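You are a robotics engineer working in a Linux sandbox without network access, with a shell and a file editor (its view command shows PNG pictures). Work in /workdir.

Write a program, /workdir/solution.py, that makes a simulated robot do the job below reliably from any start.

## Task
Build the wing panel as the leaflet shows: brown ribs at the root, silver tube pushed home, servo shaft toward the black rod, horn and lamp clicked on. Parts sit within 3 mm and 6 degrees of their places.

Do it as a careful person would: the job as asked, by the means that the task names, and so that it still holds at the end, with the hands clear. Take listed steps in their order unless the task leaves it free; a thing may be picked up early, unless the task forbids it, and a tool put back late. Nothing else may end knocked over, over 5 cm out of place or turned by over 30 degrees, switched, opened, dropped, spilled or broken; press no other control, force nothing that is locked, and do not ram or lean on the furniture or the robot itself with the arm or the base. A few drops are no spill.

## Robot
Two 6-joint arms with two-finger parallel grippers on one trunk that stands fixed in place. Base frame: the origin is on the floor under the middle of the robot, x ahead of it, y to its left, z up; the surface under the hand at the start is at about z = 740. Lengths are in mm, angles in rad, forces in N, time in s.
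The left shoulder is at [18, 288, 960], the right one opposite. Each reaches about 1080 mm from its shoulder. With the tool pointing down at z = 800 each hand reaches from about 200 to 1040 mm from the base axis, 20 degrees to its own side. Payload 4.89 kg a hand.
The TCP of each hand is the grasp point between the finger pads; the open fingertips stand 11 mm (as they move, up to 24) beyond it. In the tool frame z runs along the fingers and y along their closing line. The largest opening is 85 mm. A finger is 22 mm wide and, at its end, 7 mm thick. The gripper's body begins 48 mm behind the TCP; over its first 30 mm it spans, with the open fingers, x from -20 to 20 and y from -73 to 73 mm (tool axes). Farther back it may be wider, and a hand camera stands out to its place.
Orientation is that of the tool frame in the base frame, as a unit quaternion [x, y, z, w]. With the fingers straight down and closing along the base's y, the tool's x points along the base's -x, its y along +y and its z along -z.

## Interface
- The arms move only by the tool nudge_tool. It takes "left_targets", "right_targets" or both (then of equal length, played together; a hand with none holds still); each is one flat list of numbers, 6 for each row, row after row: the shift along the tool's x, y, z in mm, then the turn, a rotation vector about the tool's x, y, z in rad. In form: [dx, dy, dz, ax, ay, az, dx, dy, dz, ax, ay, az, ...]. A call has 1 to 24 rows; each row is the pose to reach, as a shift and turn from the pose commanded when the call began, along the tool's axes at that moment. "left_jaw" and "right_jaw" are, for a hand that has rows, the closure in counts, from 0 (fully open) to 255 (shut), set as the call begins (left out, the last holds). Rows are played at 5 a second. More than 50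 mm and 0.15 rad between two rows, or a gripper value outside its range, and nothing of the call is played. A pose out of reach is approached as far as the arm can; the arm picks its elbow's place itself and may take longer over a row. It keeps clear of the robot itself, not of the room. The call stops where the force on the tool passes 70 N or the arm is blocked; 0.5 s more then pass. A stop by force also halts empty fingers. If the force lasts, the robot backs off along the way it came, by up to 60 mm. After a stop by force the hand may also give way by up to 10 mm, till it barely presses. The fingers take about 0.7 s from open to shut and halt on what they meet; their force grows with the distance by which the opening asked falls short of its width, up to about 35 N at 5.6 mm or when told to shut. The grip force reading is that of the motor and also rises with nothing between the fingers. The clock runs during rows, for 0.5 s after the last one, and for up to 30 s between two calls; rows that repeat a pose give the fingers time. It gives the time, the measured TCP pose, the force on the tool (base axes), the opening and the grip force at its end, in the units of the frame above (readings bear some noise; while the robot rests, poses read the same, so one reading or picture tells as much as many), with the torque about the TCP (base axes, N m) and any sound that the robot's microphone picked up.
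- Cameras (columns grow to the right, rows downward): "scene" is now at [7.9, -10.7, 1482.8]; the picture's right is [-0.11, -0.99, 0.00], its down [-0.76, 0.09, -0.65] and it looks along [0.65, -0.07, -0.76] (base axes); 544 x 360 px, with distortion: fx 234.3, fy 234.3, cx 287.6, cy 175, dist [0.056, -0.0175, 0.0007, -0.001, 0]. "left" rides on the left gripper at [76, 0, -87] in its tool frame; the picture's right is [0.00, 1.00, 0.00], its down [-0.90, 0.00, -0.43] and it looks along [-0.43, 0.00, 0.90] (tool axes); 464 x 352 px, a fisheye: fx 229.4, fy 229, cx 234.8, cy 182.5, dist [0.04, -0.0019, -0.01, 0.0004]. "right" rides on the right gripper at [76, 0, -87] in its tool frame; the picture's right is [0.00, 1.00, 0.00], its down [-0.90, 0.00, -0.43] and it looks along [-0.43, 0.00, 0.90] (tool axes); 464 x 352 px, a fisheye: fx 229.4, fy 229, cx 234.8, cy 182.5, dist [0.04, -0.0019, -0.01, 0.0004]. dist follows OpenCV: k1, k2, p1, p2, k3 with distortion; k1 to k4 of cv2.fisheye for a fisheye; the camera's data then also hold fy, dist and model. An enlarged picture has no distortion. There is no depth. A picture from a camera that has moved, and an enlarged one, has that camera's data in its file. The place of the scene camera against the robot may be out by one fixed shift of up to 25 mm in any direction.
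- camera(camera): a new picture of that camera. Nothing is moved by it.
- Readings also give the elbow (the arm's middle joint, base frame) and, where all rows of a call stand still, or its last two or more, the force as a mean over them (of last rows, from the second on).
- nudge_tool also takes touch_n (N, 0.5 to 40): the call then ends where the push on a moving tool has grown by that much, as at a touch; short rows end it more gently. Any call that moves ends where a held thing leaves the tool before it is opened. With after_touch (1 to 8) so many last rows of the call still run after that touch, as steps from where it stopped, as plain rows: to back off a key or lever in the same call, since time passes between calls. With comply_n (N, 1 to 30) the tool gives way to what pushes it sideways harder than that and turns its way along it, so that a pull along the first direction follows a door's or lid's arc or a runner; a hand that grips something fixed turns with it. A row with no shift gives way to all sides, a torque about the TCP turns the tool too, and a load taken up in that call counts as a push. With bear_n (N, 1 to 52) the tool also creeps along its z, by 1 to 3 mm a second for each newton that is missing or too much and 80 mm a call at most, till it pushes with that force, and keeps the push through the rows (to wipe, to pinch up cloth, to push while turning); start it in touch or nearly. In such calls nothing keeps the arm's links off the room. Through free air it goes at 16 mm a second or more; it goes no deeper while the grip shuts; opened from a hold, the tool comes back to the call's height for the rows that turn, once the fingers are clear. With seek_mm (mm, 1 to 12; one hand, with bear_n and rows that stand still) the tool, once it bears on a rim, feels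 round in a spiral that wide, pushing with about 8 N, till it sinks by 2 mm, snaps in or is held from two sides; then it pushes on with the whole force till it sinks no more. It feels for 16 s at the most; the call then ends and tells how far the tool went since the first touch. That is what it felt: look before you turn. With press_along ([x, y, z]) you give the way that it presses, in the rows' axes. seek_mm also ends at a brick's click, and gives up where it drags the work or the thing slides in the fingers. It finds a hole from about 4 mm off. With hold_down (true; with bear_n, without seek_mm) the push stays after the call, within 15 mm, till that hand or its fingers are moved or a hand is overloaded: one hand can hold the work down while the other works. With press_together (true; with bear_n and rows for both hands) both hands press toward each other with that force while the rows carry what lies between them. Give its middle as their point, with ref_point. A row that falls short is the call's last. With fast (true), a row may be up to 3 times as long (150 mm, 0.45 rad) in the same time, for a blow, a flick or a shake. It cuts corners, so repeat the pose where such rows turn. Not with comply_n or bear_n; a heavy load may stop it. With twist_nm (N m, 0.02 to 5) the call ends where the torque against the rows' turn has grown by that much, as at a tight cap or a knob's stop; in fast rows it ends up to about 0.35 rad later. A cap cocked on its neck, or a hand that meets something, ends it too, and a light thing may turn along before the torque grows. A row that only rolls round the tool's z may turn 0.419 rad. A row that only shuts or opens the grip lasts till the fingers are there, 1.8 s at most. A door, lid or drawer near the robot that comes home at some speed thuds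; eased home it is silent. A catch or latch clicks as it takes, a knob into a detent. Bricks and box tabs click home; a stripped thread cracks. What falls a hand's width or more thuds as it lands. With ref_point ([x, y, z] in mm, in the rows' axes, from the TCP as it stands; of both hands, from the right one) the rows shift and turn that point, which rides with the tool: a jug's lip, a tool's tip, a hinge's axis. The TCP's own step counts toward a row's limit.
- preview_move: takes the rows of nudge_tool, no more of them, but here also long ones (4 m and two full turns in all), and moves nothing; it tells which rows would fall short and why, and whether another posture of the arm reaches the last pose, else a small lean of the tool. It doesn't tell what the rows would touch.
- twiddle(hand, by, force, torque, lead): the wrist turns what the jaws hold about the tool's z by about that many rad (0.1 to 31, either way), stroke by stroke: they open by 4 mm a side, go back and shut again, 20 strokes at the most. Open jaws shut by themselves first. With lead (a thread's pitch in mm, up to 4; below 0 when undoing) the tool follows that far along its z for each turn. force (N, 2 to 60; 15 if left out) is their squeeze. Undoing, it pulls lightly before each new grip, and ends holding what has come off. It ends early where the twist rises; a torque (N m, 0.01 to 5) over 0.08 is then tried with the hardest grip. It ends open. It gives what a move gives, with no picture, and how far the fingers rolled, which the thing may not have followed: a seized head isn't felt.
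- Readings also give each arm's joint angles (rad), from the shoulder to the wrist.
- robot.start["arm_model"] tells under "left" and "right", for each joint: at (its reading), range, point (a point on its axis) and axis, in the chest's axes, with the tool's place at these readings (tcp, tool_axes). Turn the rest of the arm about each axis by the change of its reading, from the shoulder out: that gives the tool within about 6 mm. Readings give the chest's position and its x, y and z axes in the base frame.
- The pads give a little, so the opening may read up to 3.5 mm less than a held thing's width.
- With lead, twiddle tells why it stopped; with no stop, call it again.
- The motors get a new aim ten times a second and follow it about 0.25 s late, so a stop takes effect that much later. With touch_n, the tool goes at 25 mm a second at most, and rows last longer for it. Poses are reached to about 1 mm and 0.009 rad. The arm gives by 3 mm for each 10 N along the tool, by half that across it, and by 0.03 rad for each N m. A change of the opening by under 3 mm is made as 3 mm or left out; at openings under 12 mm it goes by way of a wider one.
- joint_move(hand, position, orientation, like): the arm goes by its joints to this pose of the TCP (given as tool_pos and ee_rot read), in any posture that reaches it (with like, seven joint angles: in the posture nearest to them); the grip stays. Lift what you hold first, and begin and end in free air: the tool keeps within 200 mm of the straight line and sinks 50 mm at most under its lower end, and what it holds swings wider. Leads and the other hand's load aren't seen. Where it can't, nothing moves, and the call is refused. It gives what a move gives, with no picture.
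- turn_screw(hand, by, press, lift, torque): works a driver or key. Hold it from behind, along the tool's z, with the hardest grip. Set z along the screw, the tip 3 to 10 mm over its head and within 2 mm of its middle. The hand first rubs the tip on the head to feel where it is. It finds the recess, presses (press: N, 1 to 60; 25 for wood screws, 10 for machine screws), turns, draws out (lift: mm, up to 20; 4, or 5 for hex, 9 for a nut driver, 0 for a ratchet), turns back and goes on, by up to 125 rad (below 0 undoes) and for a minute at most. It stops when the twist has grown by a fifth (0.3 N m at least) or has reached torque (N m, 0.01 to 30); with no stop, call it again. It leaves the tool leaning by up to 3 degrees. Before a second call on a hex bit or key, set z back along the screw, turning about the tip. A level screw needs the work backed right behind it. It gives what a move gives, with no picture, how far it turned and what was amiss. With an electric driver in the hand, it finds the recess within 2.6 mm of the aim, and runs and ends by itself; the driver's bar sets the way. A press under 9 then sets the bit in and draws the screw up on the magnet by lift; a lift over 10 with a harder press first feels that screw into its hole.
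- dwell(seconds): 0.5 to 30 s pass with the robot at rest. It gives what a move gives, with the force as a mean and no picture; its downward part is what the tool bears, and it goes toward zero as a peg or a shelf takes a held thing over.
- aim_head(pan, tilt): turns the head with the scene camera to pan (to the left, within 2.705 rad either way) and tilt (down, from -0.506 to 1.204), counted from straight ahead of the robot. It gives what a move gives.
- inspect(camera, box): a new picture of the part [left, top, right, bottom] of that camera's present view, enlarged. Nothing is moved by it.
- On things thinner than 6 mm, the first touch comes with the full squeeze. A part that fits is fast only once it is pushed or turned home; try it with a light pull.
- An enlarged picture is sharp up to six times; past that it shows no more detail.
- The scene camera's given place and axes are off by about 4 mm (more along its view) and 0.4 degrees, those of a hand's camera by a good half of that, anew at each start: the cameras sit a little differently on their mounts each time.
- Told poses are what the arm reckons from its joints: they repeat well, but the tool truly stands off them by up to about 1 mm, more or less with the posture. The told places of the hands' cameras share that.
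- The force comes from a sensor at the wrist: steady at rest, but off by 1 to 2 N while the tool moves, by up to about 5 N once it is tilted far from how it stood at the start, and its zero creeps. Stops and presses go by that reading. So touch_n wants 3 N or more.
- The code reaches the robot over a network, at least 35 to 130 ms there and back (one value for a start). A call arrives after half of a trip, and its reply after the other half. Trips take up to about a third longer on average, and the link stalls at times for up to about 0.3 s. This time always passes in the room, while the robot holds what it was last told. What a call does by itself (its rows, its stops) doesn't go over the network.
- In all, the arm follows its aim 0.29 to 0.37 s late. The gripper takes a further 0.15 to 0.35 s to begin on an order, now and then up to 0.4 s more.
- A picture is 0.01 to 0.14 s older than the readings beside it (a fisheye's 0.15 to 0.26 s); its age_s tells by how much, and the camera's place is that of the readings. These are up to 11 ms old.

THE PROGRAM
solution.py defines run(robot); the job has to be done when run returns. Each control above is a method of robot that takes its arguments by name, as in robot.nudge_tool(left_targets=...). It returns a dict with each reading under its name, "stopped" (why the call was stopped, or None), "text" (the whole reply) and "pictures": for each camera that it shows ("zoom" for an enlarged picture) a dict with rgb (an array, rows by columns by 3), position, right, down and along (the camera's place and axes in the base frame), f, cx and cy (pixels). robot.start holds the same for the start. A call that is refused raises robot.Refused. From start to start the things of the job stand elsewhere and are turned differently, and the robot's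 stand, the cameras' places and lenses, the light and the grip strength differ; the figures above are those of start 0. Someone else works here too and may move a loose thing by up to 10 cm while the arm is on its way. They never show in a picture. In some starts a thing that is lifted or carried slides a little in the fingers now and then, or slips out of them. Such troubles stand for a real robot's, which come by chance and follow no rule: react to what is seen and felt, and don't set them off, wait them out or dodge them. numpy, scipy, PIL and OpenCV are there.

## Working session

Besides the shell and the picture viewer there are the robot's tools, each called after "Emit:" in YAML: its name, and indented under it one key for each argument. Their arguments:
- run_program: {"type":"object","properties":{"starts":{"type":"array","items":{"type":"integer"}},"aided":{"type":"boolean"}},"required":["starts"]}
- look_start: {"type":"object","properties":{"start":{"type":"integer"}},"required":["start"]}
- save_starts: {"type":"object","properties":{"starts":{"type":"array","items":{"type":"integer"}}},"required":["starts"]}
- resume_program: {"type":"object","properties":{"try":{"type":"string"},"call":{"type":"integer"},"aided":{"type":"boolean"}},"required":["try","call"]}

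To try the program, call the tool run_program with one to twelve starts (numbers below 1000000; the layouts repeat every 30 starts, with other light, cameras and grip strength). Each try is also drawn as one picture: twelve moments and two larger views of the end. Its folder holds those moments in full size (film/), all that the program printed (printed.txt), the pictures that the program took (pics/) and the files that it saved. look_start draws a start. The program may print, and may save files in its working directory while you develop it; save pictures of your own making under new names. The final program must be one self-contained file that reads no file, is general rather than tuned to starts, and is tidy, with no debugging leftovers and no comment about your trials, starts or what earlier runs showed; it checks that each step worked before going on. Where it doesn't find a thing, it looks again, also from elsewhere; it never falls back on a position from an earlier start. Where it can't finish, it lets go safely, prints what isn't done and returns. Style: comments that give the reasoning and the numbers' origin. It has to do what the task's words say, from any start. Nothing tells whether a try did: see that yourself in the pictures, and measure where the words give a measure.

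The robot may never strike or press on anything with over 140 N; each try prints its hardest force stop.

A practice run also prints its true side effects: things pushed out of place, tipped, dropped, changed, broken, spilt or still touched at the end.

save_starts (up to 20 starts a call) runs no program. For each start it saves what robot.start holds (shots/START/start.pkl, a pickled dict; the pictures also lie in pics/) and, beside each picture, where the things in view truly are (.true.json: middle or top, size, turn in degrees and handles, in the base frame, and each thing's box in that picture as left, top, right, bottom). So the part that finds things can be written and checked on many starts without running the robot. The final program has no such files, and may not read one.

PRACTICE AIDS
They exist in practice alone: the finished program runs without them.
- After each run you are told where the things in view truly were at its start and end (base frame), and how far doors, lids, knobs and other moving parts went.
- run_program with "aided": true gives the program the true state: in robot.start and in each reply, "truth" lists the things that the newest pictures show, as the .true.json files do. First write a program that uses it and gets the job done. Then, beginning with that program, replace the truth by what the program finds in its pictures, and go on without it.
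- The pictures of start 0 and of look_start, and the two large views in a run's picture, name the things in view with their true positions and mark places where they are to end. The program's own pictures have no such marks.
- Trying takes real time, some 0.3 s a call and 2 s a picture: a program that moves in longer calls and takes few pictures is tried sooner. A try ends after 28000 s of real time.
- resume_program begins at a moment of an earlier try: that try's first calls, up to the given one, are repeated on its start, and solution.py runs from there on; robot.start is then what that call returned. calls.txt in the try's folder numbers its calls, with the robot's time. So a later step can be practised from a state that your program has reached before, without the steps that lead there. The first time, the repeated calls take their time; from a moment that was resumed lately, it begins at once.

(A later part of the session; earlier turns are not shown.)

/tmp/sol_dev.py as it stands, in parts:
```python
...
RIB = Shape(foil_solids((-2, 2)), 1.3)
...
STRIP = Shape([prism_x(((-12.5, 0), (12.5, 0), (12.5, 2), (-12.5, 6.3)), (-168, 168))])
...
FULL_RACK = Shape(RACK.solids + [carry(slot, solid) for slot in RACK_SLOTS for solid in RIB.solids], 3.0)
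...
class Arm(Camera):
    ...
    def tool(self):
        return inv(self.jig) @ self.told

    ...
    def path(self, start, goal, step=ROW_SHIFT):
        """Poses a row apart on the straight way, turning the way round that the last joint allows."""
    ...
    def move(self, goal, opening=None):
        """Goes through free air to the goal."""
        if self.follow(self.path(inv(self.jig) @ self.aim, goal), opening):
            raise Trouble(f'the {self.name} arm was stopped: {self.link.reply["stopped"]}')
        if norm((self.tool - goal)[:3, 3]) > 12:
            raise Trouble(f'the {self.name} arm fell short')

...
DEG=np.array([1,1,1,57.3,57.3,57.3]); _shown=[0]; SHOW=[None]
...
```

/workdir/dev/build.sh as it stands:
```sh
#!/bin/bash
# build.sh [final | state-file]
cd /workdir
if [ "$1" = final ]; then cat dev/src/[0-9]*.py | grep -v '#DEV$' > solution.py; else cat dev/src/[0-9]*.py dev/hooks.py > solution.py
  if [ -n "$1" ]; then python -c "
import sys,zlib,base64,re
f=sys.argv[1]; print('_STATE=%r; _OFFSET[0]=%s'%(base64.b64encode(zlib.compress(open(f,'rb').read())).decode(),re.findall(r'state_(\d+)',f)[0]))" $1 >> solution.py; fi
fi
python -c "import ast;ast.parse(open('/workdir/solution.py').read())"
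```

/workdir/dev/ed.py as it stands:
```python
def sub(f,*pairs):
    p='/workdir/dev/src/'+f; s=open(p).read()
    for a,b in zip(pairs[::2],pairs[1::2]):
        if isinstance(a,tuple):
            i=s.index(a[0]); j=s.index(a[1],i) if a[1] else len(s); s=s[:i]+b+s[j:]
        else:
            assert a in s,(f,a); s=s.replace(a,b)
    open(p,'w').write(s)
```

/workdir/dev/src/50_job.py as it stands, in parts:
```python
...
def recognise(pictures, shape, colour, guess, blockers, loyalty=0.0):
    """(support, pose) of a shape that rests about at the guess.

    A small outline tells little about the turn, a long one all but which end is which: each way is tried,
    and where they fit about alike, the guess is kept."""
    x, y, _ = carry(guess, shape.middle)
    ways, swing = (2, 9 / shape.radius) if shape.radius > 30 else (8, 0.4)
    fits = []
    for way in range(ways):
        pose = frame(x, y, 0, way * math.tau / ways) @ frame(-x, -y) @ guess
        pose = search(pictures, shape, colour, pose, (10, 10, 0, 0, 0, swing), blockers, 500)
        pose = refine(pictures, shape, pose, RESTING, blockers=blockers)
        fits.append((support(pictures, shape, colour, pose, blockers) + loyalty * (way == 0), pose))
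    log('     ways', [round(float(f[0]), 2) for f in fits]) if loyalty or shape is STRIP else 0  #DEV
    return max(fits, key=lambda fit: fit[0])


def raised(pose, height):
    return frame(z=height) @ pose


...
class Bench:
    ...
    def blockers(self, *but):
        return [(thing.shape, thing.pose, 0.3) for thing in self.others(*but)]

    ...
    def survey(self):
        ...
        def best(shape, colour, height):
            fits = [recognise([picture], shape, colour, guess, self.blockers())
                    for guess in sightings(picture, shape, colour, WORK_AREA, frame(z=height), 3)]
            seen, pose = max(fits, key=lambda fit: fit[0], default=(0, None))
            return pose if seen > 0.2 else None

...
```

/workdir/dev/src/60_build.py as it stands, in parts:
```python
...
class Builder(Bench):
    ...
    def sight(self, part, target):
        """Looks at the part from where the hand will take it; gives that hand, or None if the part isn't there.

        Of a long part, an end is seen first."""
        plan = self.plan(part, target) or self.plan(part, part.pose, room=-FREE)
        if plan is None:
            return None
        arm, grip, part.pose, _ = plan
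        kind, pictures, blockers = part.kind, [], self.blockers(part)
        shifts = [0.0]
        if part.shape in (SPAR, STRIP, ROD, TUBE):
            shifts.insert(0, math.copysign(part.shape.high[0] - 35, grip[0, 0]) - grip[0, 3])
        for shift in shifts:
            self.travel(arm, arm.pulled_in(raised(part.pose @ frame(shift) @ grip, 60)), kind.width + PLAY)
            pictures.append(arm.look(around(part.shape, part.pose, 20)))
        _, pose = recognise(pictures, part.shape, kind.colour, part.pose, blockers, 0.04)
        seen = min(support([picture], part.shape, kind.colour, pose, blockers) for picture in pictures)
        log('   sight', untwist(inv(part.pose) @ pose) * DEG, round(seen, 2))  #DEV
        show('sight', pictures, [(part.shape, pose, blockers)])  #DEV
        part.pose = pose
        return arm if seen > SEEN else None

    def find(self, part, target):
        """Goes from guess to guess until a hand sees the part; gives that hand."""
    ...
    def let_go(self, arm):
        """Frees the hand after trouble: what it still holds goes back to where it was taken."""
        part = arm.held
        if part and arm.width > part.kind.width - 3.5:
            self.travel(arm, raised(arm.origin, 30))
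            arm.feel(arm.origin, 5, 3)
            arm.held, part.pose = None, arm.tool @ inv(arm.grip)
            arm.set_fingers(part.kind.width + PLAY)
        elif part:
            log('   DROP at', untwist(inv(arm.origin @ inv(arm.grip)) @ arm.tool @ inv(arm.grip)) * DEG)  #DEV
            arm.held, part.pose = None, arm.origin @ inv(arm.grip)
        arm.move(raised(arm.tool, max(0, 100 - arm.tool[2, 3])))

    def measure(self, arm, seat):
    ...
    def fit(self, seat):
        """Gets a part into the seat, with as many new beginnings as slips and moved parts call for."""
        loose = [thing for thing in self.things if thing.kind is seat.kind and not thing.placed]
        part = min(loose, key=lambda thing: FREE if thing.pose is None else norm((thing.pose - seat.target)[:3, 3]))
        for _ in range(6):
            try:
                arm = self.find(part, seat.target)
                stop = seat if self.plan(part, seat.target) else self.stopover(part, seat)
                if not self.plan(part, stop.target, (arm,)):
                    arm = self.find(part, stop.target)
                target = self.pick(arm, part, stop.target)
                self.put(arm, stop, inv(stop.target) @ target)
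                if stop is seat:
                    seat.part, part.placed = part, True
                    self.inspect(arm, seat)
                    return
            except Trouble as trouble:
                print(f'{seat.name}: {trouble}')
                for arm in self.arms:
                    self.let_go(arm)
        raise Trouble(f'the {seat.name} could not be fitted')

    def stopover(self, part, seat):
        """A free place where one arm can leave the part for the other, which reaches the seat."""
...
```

View /tmp/m.png

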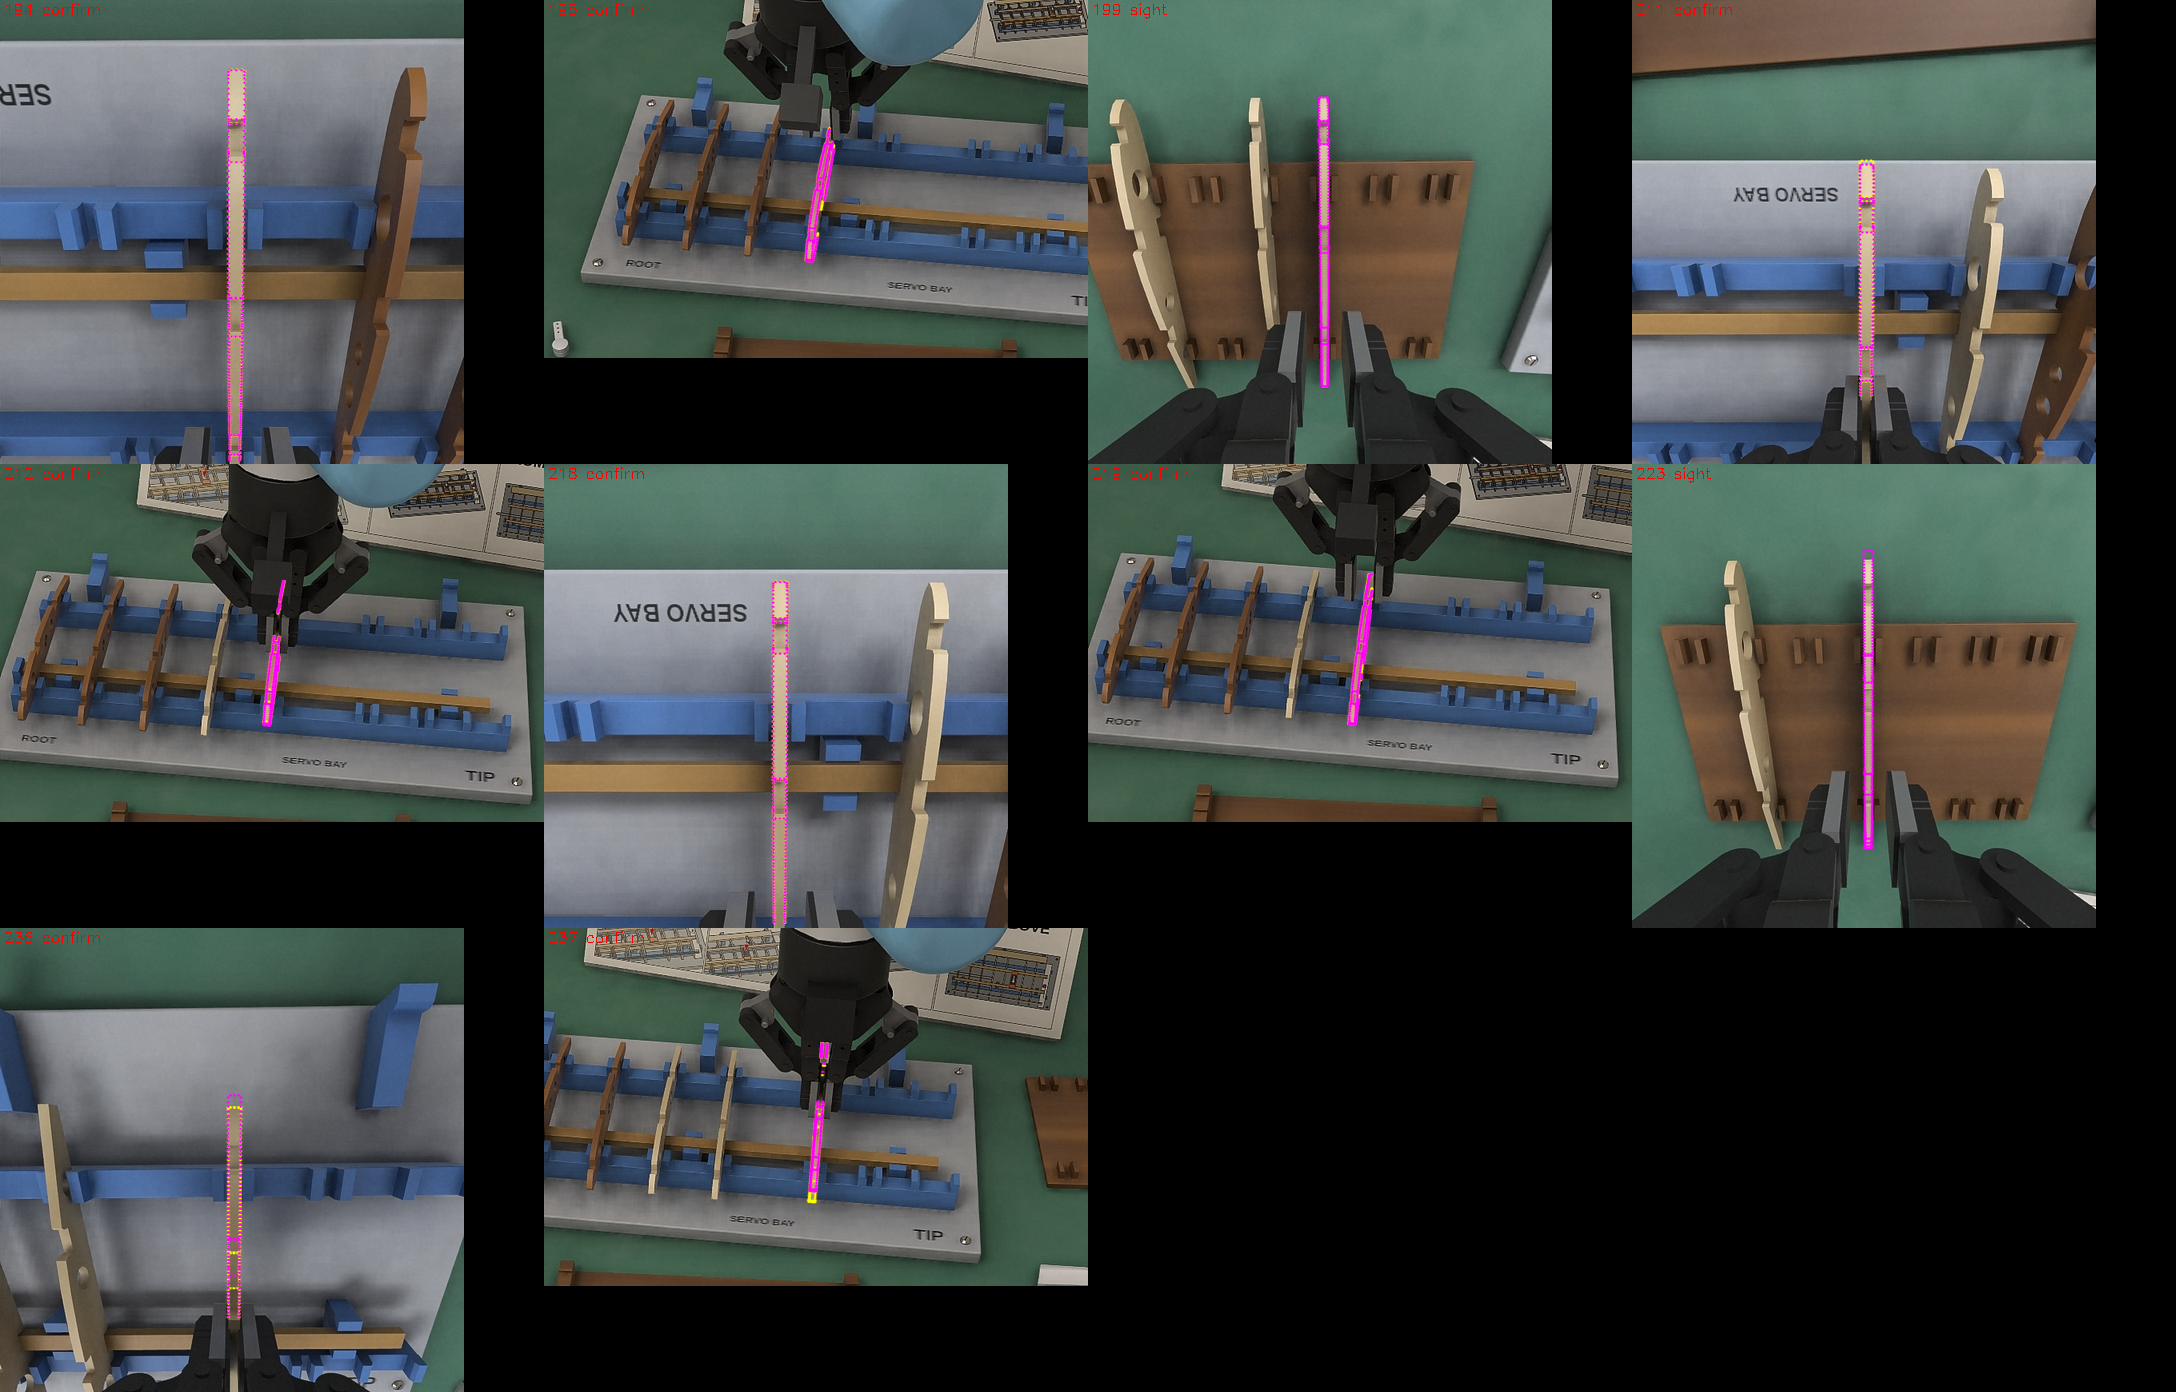

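```bash
cd /workdir && python - <<'EOF'
import sys; sys.path.insert(0,'dev')
from ed import sub
sub('60_build.py',"""        _, pose = recognise(pictures, part.shape, kind.colour, part.pose, blockers, 0.04)
""","""        # Seen edge on, a rib hardly shows which end is which; the head has seen that from the side.
        _, pose = recognise(pictures, part.shape, kind.colour, part.pose, blockers, 0.3 if part.shape is RIB else 0.04)
""","""            try:
                arm = self.find(part, seat.target)
""","""            try:
                for arm in self.arms:
                    self.let_go(arm)
                arm = self.find(part, seat.target)
""","""                for arm in self.arms:
                    self.let_go(arm)
        raise""","        raise","""        arm.move(raised(arm.tool, max(0, 100 - arm.tool[2, 3])))
""","""        if arm.tool[2, 3] < 80:
            arm.move(raised(arm.tool, 100 - arm.tool[2, 3]))
""","""arm.origin @ inv(arm.grip)) @ arm.tool @ inv(arm.grip)) * DEG)""","""arm.origin @ inv(arm.grip)) @ arm.tool @ inv(arm.grip)) * DEG, 'call', self.link.robot.n, 't', self.link.reply['clock'])""")
sub('50_job.py',"""            fits = [recognise([picture], shape, colour, guess, self.blockers())""","""            fits = [recognise([picture], shape, colour, guess, self.blockers(), 0.03)""","""if loyalty or shape is STRIP else 0""","""if shape in (STRIP, FULL_RACK) or loyalty > 0.03 else 0""")
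EOF
dev/build.sh
```

```text
(no output)
```

Emit:
run_program:
  starts: [1,2,3,4,5,8]
  aided: true

```text
start 1: the program ran to its end; ended at 1246 s after 950 calls; force stops 0; side effects: wg servo is still touched; picture: runs/020_start1/film.png
truly, at the start (base frame, mm): spruce spar middle [491.0, 57.0, 757.0], turned -92.0 degrees; spruce spar middle [525.0, 55.0, 757.0], turned -92.0 degrees; spruce spar middle [559.0, 54.0, 757.0], turned -92.0 degrees; plywood rib middle [737.0, -354.0, 759.0], turned -88.0 degrees; plywood rib middle [734.0, -264.0, 759.0], turned -88.0 degrees; plywood rib middle [739.0, -414.0, 759.0], turned -88.0 degrees; balsa rib middle [733.0, -234.0, 759.0], turned -88.0 degrees; balsa rib middle [736.0, -324.0, 759.0], turned -88.0 degrees; balsa rib middle [738.0, -384.0, 759.0], turned -88.0 degrees; balsa rib middle [735.0, -294.0, 759.0], turned -88.0 degrees; white wing tip middle [538.0, -437.0, 757.0], turned -91.0 degrees; carbon rod middle [660.0, 439.0, 757.0], turned 4.0 degrees; aluminium joiner tube middle [663.0, 403.0, 758.0], turned 4.0 degrees; trailing edge strip middle [658.0, 482.0, 756.0], turned 4.0 degrees; servo mount middle [887.0, 371.0, 747.0], turned -126.0 degrees; aileron servo middle [587.0, 289.0, 757.0], turned -130.0 degrees
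truly, at the end (base frame, mm): spruce spar middle [728.0, 54.0, 787.0], turned -90.0 degrees; spruce spar middle [667.0, 52.0, 795.0], turned -90.0 degrees; spruce spar middle [668.0, 51.0, 773.0], turned -90.0 degrees; plywood rib middle [693.0, 156.0, 781.0], turned -88.0 degrees; plywood rib middle [694.0, 191.0, 777.0], turned -179.0 degrees; plywood rib middle [693.0, 110.0, 780.0], turned 90.0 degrees; balsa rib middle [692.0, 80.0, 784.0], turned -90.0 degrees; balsa rib middle [692.0, -35.0, 784.0], turned -90.0 degrees; balsa rib middle [692.0, -75.0, 784.0], turned -90.0 degrees; balsa rib middle [692.0, 35.0, 784.0], turned -90.0 degrees; white wing tip middle [692.0, -121.0, 787.0], turned -90.0 degrees; carbon rod middle [621.0, 52.0, 788.0], turned -90.0 degrees; aluminium joiner tube middle [690.0, 178.0, 786.0], turned -90.0 degrees; trailing edge strip middle [792.0, 58.0, 772.0], turned -90.0 degrees; servo mount middle [697.0, -4.0, 793.0], turned -90.0 degrees; aileron servo middle [698.0, -3.0, 820.0], turned 0.0 degrees
servo: the servo does not go home
servo: the servo does not go home
servo: the servo does not go home
servo: the servo does not go home
servo: the servo does not go home
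servo: the servo does not go home
the servo could not be fitted

start 2: the program ran to its end; ended at 660 s after 554 calls; force stops 0; side effects: wg edge is still touched; picture: runs/020_start2/film.png
truly, at the start (base frame, mm): spruce spar middle [494.0, -50.0, 757.0], turned -90.0 degrees; spruce spar middle [528.0, -50.0, 757.0], turned -90.0 degrees; spruce spar middle [562.0, -50.0, 757.0], turned -90.0 degrees; plywood rib middle [743.0, -448.0, 759.0], turned -84.0 degrees; plywood rib middle [733.0, -359.0, 759.0], turned -84.0 degrees; plywood rib middle [750.0, -508.0, 759.0], turned -84.0 degrees; balsa rib middle [730.0, -329.0, 759.0], turned -84.0 degrees; balsa rib middle [740.0, -418.0, 759.0], turned -84.0 degrees; balsa rib middle [747.0, -478.0, 759.0], turned -84.0 degrees; balsa rib middle [737.0, -389.0, 759.0], turned -84.0 degrees; white wing tip middle [549.0, -458.0, 757.0], turned -144.0 degrees; carbon rod middle [679.0, 343.0, 757.0], turned 0.0 degrees; aluminium joiner tube middle [679.0, 307.0, 758.0], turned 0.0 degrees; trailing edge strip middle [680.0, 386.0, 756.0], turned 0.0 degrees; servo mount middle [794.0, 193.0, 747.0], turned -23.0 degrees; aileron servo middle [657.0, 233.0, 757.0], turned 7.0 degrees
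truly, at the end (base frame, mm): spruce spar middle [727.0, -50.0, 792.0], turned -90.0 degrees; spruce spar middle [667.0, -49.0, 796.0], turned -90.0 degrees; spruce spar middle [668.0, -49.0, 773.0], turned -90.0 degrees; plywood rib middle [692.0, 70.0, 784.0], turned -90.0 degrees; plywood rib middle [692.0, 115.0, 784.0], turned -90.0 degrees; plywood rib middle [692.0, 25.0, 784.0], turned -90.0 degrees; balsa rib middle [692.0, -20.0, 784.0], turned -90.0 degrees; balsa rib middle [692.0, -135.0, 788.0], turned -90.0 degrees; balsa rib middle [692.0, -175.0, 788.0], turned -90.0 degrees; balsa rib middle [692.0, -65.0, 785.0], turned -90.0 degrees; white wing tip middle [692.0, -222.0, 789.0], turned -90.0 degrees; carbon rod middle [682.0, 381.0, 757.0], turned -3.0 degrees; aluminium joiner tube middle [680.0, 346.0, 758.0], turned -3.0 degrees; trailing edge strip middle [790.0, -41.0, 784.0], turned 90.0 degrees; servo mount middle [794.0, 193.0, 747.0], turned -23.0 degrees; aileron servo middle [657.0, 233.0, 757.0], turned 7.0 degrees
trailing edge: the trailing edge does not go home
trailing edge: the fingers did not close on the trailing edge
trailing edge: the fingers did not close on the trailing edge
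trailing edge: the fingers did not close on the trailing edge
trailing edge: the fingers did not close on the trailing edge
trailing edge: the trailing edge does not go home
the trailing edge could not be fitted

start 3: the program ran to its end; ended at 701 s after 544 calls; force stops 0; side effects: none; picture: runs/020_start3/film.png
truly, at the start (base frame, mm): spruce spar middle [494.0, 50.0, 757.0], turned -90.0 degrees; spruce spar middle [528.0, 50.0, 757.0], turned -90.0 degrees; spruce spar middle [562.0, 50.0, 757.0], turned -90.0 degrees; plywood rib middle [729.0, -324.0, 759.0], turned -99.0 degrees; plywood rib middle [744.0, -235.0, 759.0], turned -99.0 degrees; plywood rib middle [720.0, -383.0, 759.0], turned -99.0 degrees; balsa rib middle [749.0, -205.0, 759.0], turned -99.0 degrees; balsa rib middle [734.0, -294.0, 759.0], turned -99.0 degrees; balsa rib middle [724.0, -353.0, 759.0], turned -99.0 degrees; balsa rib middle [739.0, -265.0, 759.0], turned -99.0 degrees; white wing tip middle [555.0, -314.0, 757.0], turned 37.0 degrees; carbon rod middle [657.0, 462.0, 757.0], turned 19.0 degrees; aluminium joiner tube middle [669.0, 429.0, 758.0], turned 19.0 degrees; trailing edge strip middle [643.0, 503.0, 756.0], turned 19.0 degrees; servo mount middle [771.0, 295.0, 747.0], turned -117.0 degrees; aileron servo middle [609.0, 281.0, 757.0], turned -113.0 degrees
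truly, at the end (base frame, mm): spruce spar middle [729.0, 53.0, 787.0], turned -90.0 degrees; spruce spar middle [668.0, 53.0, 795.0], turned -90.0 degrees; spruce spar middle [668.0, 51.0, 773.0], turned -90.0 degrees; plywood rib middle [693.0, 170.0, 784.0], turned -90.0 degrees; plywood rib middle [693.0, 215.0, 784.0], turned -90.0 degrees; plywood rib middle [693.0, 125.0, 784.0], turned -90.0 degrees; balsa rib middle [693.0, 80.0, 784.0], turned -90.0 degrees; balsa rib middle [693.0, -35.0, 784.0], turned -90.0 degrees; balsa rib middle [693.0, -74.0, 784.0], turned -90.0 degrees; balsa rib middle [693.0, 35.0, 784.0], turned -90.0 degrees; white wing tip middle [693.0, -121.0, 787.0], turned -90.0 degrees; carbon rod middle [623.0, 51.0, 788.0], turned -90.0 degrees; aluminium joiner tube middle [690.0, 175.0, 783.0], turned -90.0 degrees; trailing edge strip middle [791.0, 58.0, 772.0], turned -90.0 degrees; servo mount middle [698.0, -5.0, 793.0], turned -88.0 degrees; aileron servo middle [698.0, -6.0, 797.0], turned 2.0 degrees

start 4: the program ran to its end; ended at 277 s after 225 calls; force stops 0; side effects: wg rib is still touched; picture: runs/020_start4/film.png
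truly, at the start (base frame, mm): spruce spar middle [426.0, 34.0, 757.0], turned -90.0 degrees; spruce spar middle [460.0, 34.0, 757.0], turned -90.0 degrees; spruce spar middle [494.0, 34.0, 757.0], turned -90.0 degrees; plywood rib middle [706.0, -386.0, 759.0], turned -103.0 degrees; plywood rib middle [726.0, -298.0, 759.0], turned -103.0 degrees; plywood rib middle [693.0, -444.0, 759.0], turned -103.0 degrees; balsa rib middle [733.0, -268.0, 759.0], turned -103.0 degrees; balsa rib middle [713.0, -356.0, 759.0], turned -103.0 degrees; balsa rib middle [700.0, -415.0, 759.0], turned -103.0 degrees; balsa rib middle [719.0, -327.0, 759.0], turned -103.0 degrees; white wing tip middle [504.0, -421.0, 757.0], turned -119.0 degrees; carbon rod middle [641.0, 372.0, 757.0], turned -5.0 degrees; aluminium joiner tube middle [638.0, 337.0, 758.0], turned -5.0 degrees; trailing edge strip middle [645.0, 415.0, 756.0], turned -5.0 degrees; servo mount middle [793.0, 264.0, 747.0], turned 152.0 degrees; aileron servo middle [617.0, 222.0, 757.0], turned -52.0 degrees
truly, at the end (base frame, mm): spruce spar middle [425.0, 34.0, 757.0], turned -90.0 degrees; spruce spar middle [459.0, 34.0, 757.0], turned -90.0 degrees; spruce spar middle [618.0, 2.0, 773.0], turned -90.0 degrees; plywood rib middle [642.0, 120.0, 784.0], turned -90.0 degrees; plywood rib middle [643.0, 165.0, 784.0], turned -90.0 degrees; plywood rib middle [642.0, 75.0, 784.0], turned -90.0 degrees; balsa rib middle [708.0, -217.0, 752.0], turned -90.0 degrees; balsa rib middle [713.0, -357.0, 759.0], turned -103.0 degrees; balsa rib middle [700.0, -416.0, 759.0], turned -103.0 degrees; balsa rib middle [719.0, -328.0, 759.0], turned -103.0 degrees; white wing tip middle [504.0, -421.0, 757.0],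 turned -119.0 degrees; carbon rod middle [641.0, 372.0, 757.0], turned -5.0 degrees; aluminium joiner tube middle [638.0, 337.0, 758.0], turned -5.0 degrees; trailing edge strip middle [645.0, 415.0, 756.0], turned -5.0 degrees; servo mount middle [793.0, 264.0, 747.0], turned 152.0 degrees; aileron servo middle [617.0, 222.0, 757.0], turned -52.0 degrees
rib 4: the balsa rib slipped out of the fingers
rib 4: the fingers met something on their way to the balsa rib
rib 4: the fingers met something on their way to the balsa rib
rib 4: the fingers met something on their way to the balsa rib
rib 4: the fingers met something on their way to the balsa rib
rib 4: the fingers met something on their way to the balsa rib
the rib 4 could not be fitted

start 5: the program ran to its end; ended at 352 s after 258 calls; force stops 0; side effects: none; picture: runs/020_start5/film.png
truly, at the start (base frame, mm): spruce spar middle [487.0, 120.0, 757.0], turned -90.0 degrees; spruce spar middle [521.0, 120.0, 757.0], turned -90.0 degrees; spruce spar middle [555.0, 119.0, 757.0], turned -90.0 degrees; plywood rib middle [740.0, -319.0, 759.0], turned -66.0 degrees; plywood rib middle [703.0, -237.0, 759.0], turned -66.0 degrees; plywood rib middle [765.0, -373.0, 759.0], turned -66.0 degrees; balsa rib middle [691.0, -209.0, 759.0], turned -66.0 degrees; balsa rib middle [728.0, -291.0, 759.0], turned -66.0 degrees; balsa rib middle [753.0, -346.0, 759.0], turned -66.0 degrees; balsa rib middle [716.0, -264.0, 759.0], turned -66.0 degrees; white wing tip middle [539.0, -311.0, 757.0], turned 5.0 degrees; carbon rod middle [753.0, 447.0, 757.0], turned 4.0 degrees; aluminium joiner tube middle [756.0, 411.0, 758.0], turned 4.0 degrees; trailing edge strip middle [751.0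, 490.0, 756.0], turned 4.0 degrees; servo mount middle [840.0, 352.0, 747.0], turned -113.0 degrees; aileron servo middle [556.0, 358.0, 757.0], turned 26.0 degrees
truly, at the end (base frame, mm): spruce spar middle [487.0, 120.0, 757.0], turned -90.0 degrees; spruce spar middle [521.0, 120.0, 757.0], turned -90.0 degrees; spruce spar middle [668.0, 101.0, 773.0], turned -90.0 degrees; plywood rib middle [693.0, 220.0, 784.0], turned -90.0 degrees; plywood rib middle [693.0, 265.0, 784.0], turned -90.0 degrees; plywood rib middle [693.0, 175.0, 784.0], turned -90.0 degrees; balsa rib middle [693.0, 130.0, 784.0], turned -90.0 degrees; balsa rib middle [728.0, -291.0, 759.0], turned -66.0 degrees; balsa rib middle [753.0, -346.0, 759.0], turned -66.0 degrees; balsa rib middle [708.0, -127.0, 742.0], turned -102.0 degrees; white wing tip middle [539.0, -311.0, 757.0], turned 5.0 degrees; carbon rod middle [753.0, 447.0, 757.0], turned 4.0 degrees; aluminium joiner tube middle [756.0, 411.0, 758.0], turned 4.0 degrees; trailing edge strip middle [751.0, 490.0, 756.0], turned 4.0 degrees; servo mount middle [840.0, 352.0, 747.0], turned -113.0 degrees; aileron servo middle [556.0, 358.0, 757.0], turned 26.0 degrees
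rib 5: the balsa rib slipped out of the fingers
rib 5: the fingers did not close on the balsa rib
rib 5: the fingers did not close on the balsa rib
rib 5: the fingers did not close on the balsa rib
rib 5: the fingers did not close on the balsa rib
rib 5: the fingers did not close on the balsa rib
the rib 5 could not be fitted

start 8: the program ran to its end; ended at 657 s after 544 calls; force stops 0; side effects: wg rib is still touched; picture: runs/020_start8/film.png
truly, at the start (base frame, mm): spruce spar middle [480.0, 103.0, 757.0], turned -93.0 degrees; spruce spar middle [514.0, 101.0, 757.0], turned -93.0 degrees; spruce spar middle [548.0, 99.0, 757.0], turned -93.0 degrees; plywood rib middle [753.0, -272.0, 759.0], turned -86.0 degrees; plywood rib middle [748.0, -182.0, 759.0], turned -86.0 degrees; plywood rib middle [757.0, -332.0, 759.0], turned -86.0 degrees; balsa rib middle [746.0, -152.0, 759.0], turned -86.0 degrees; balsa rib middle [751.0, -242.0, 759.0], turned -86.0 degrees; balsa rib middle [755.0, -302.0, 759.0], turned -86.0 degrees; balsa rib middle [750.0, -212.0, 759.0], turned -86.0 degrees; white wing tip middle [539.0, -228.0, 757.0], turned 74.0 degrees; carbon rod middle [693.0, 494.0, 757.0], turned 11.0 degrees; aluminium joiner tube middle [700.0, 459.0, 758.0], turned 11.0 degrees; trailing edge strip middle [685.0, 537.0, 756.0], turned 11.0 degrees; servo mount middle [483.0, 350.0, 747.0], turned 103.0 degrees; aileron servo middle [556.0, 312.0, 757.0], turned 65.0 degrees
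truly, at the end (base frame, mm): spruce spar middle [480.0, 103.0, 757.0], turned -93.0 degrees; spruce spar middle [514.0, 101.0, 757.0], turned -93.0 degrees; spruce spar middle [668.0, 99.0, 773.0], turned -90.0 degrees; plywood rib middle [688.0, 220.0, 796.0], turned -90.0 degrees; plywood rib middle [692.0, 265.0, 789.0], turned -90.0 degrees; plywood rib middle [759.0, -331.0, 759.0], turned -85.0 degrees; balsa rib middle [744.0, -152.0, 759.0], turned -85.0 degrees; balsa rib middle [751.0, -241.0, 759.0], turned -85.0 degrees; balsa rib middle [757.0, -301.0, 759.0], turned -85.0 degrees; balsa rib middle [749.0, -211.0, 759.0], turned -85.0 degrees; white wing tip middle [539.0, -228.0, 757.0], turned 74.0 degrees; carbon rod middle [693.0, 494.0, 757.0], turned 11.0 degrees; aluminium joiner tube middle [700.0, 459.0, 758.0], turned 11.0 degrees; trailing edge strip middle [685.0, 537.0, 756.0], turned 11.0 degrees; servo mount middle [483.0, 350.0, 747.0], turned 103.0 degrees; aileron servo middle [556.0, 312.0, 757.0], turned 65.0 degrees
rib 2: the rib 2 does not go home
rib 2: the rib 2 does not go home
rib 2: the rib 2 does not go home
rib 2: the rib 2 does not go home
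rib 2: the rib 2 does not go home
rib 2: the rib 2 does not go home
the rib 2 could not be fitted
```

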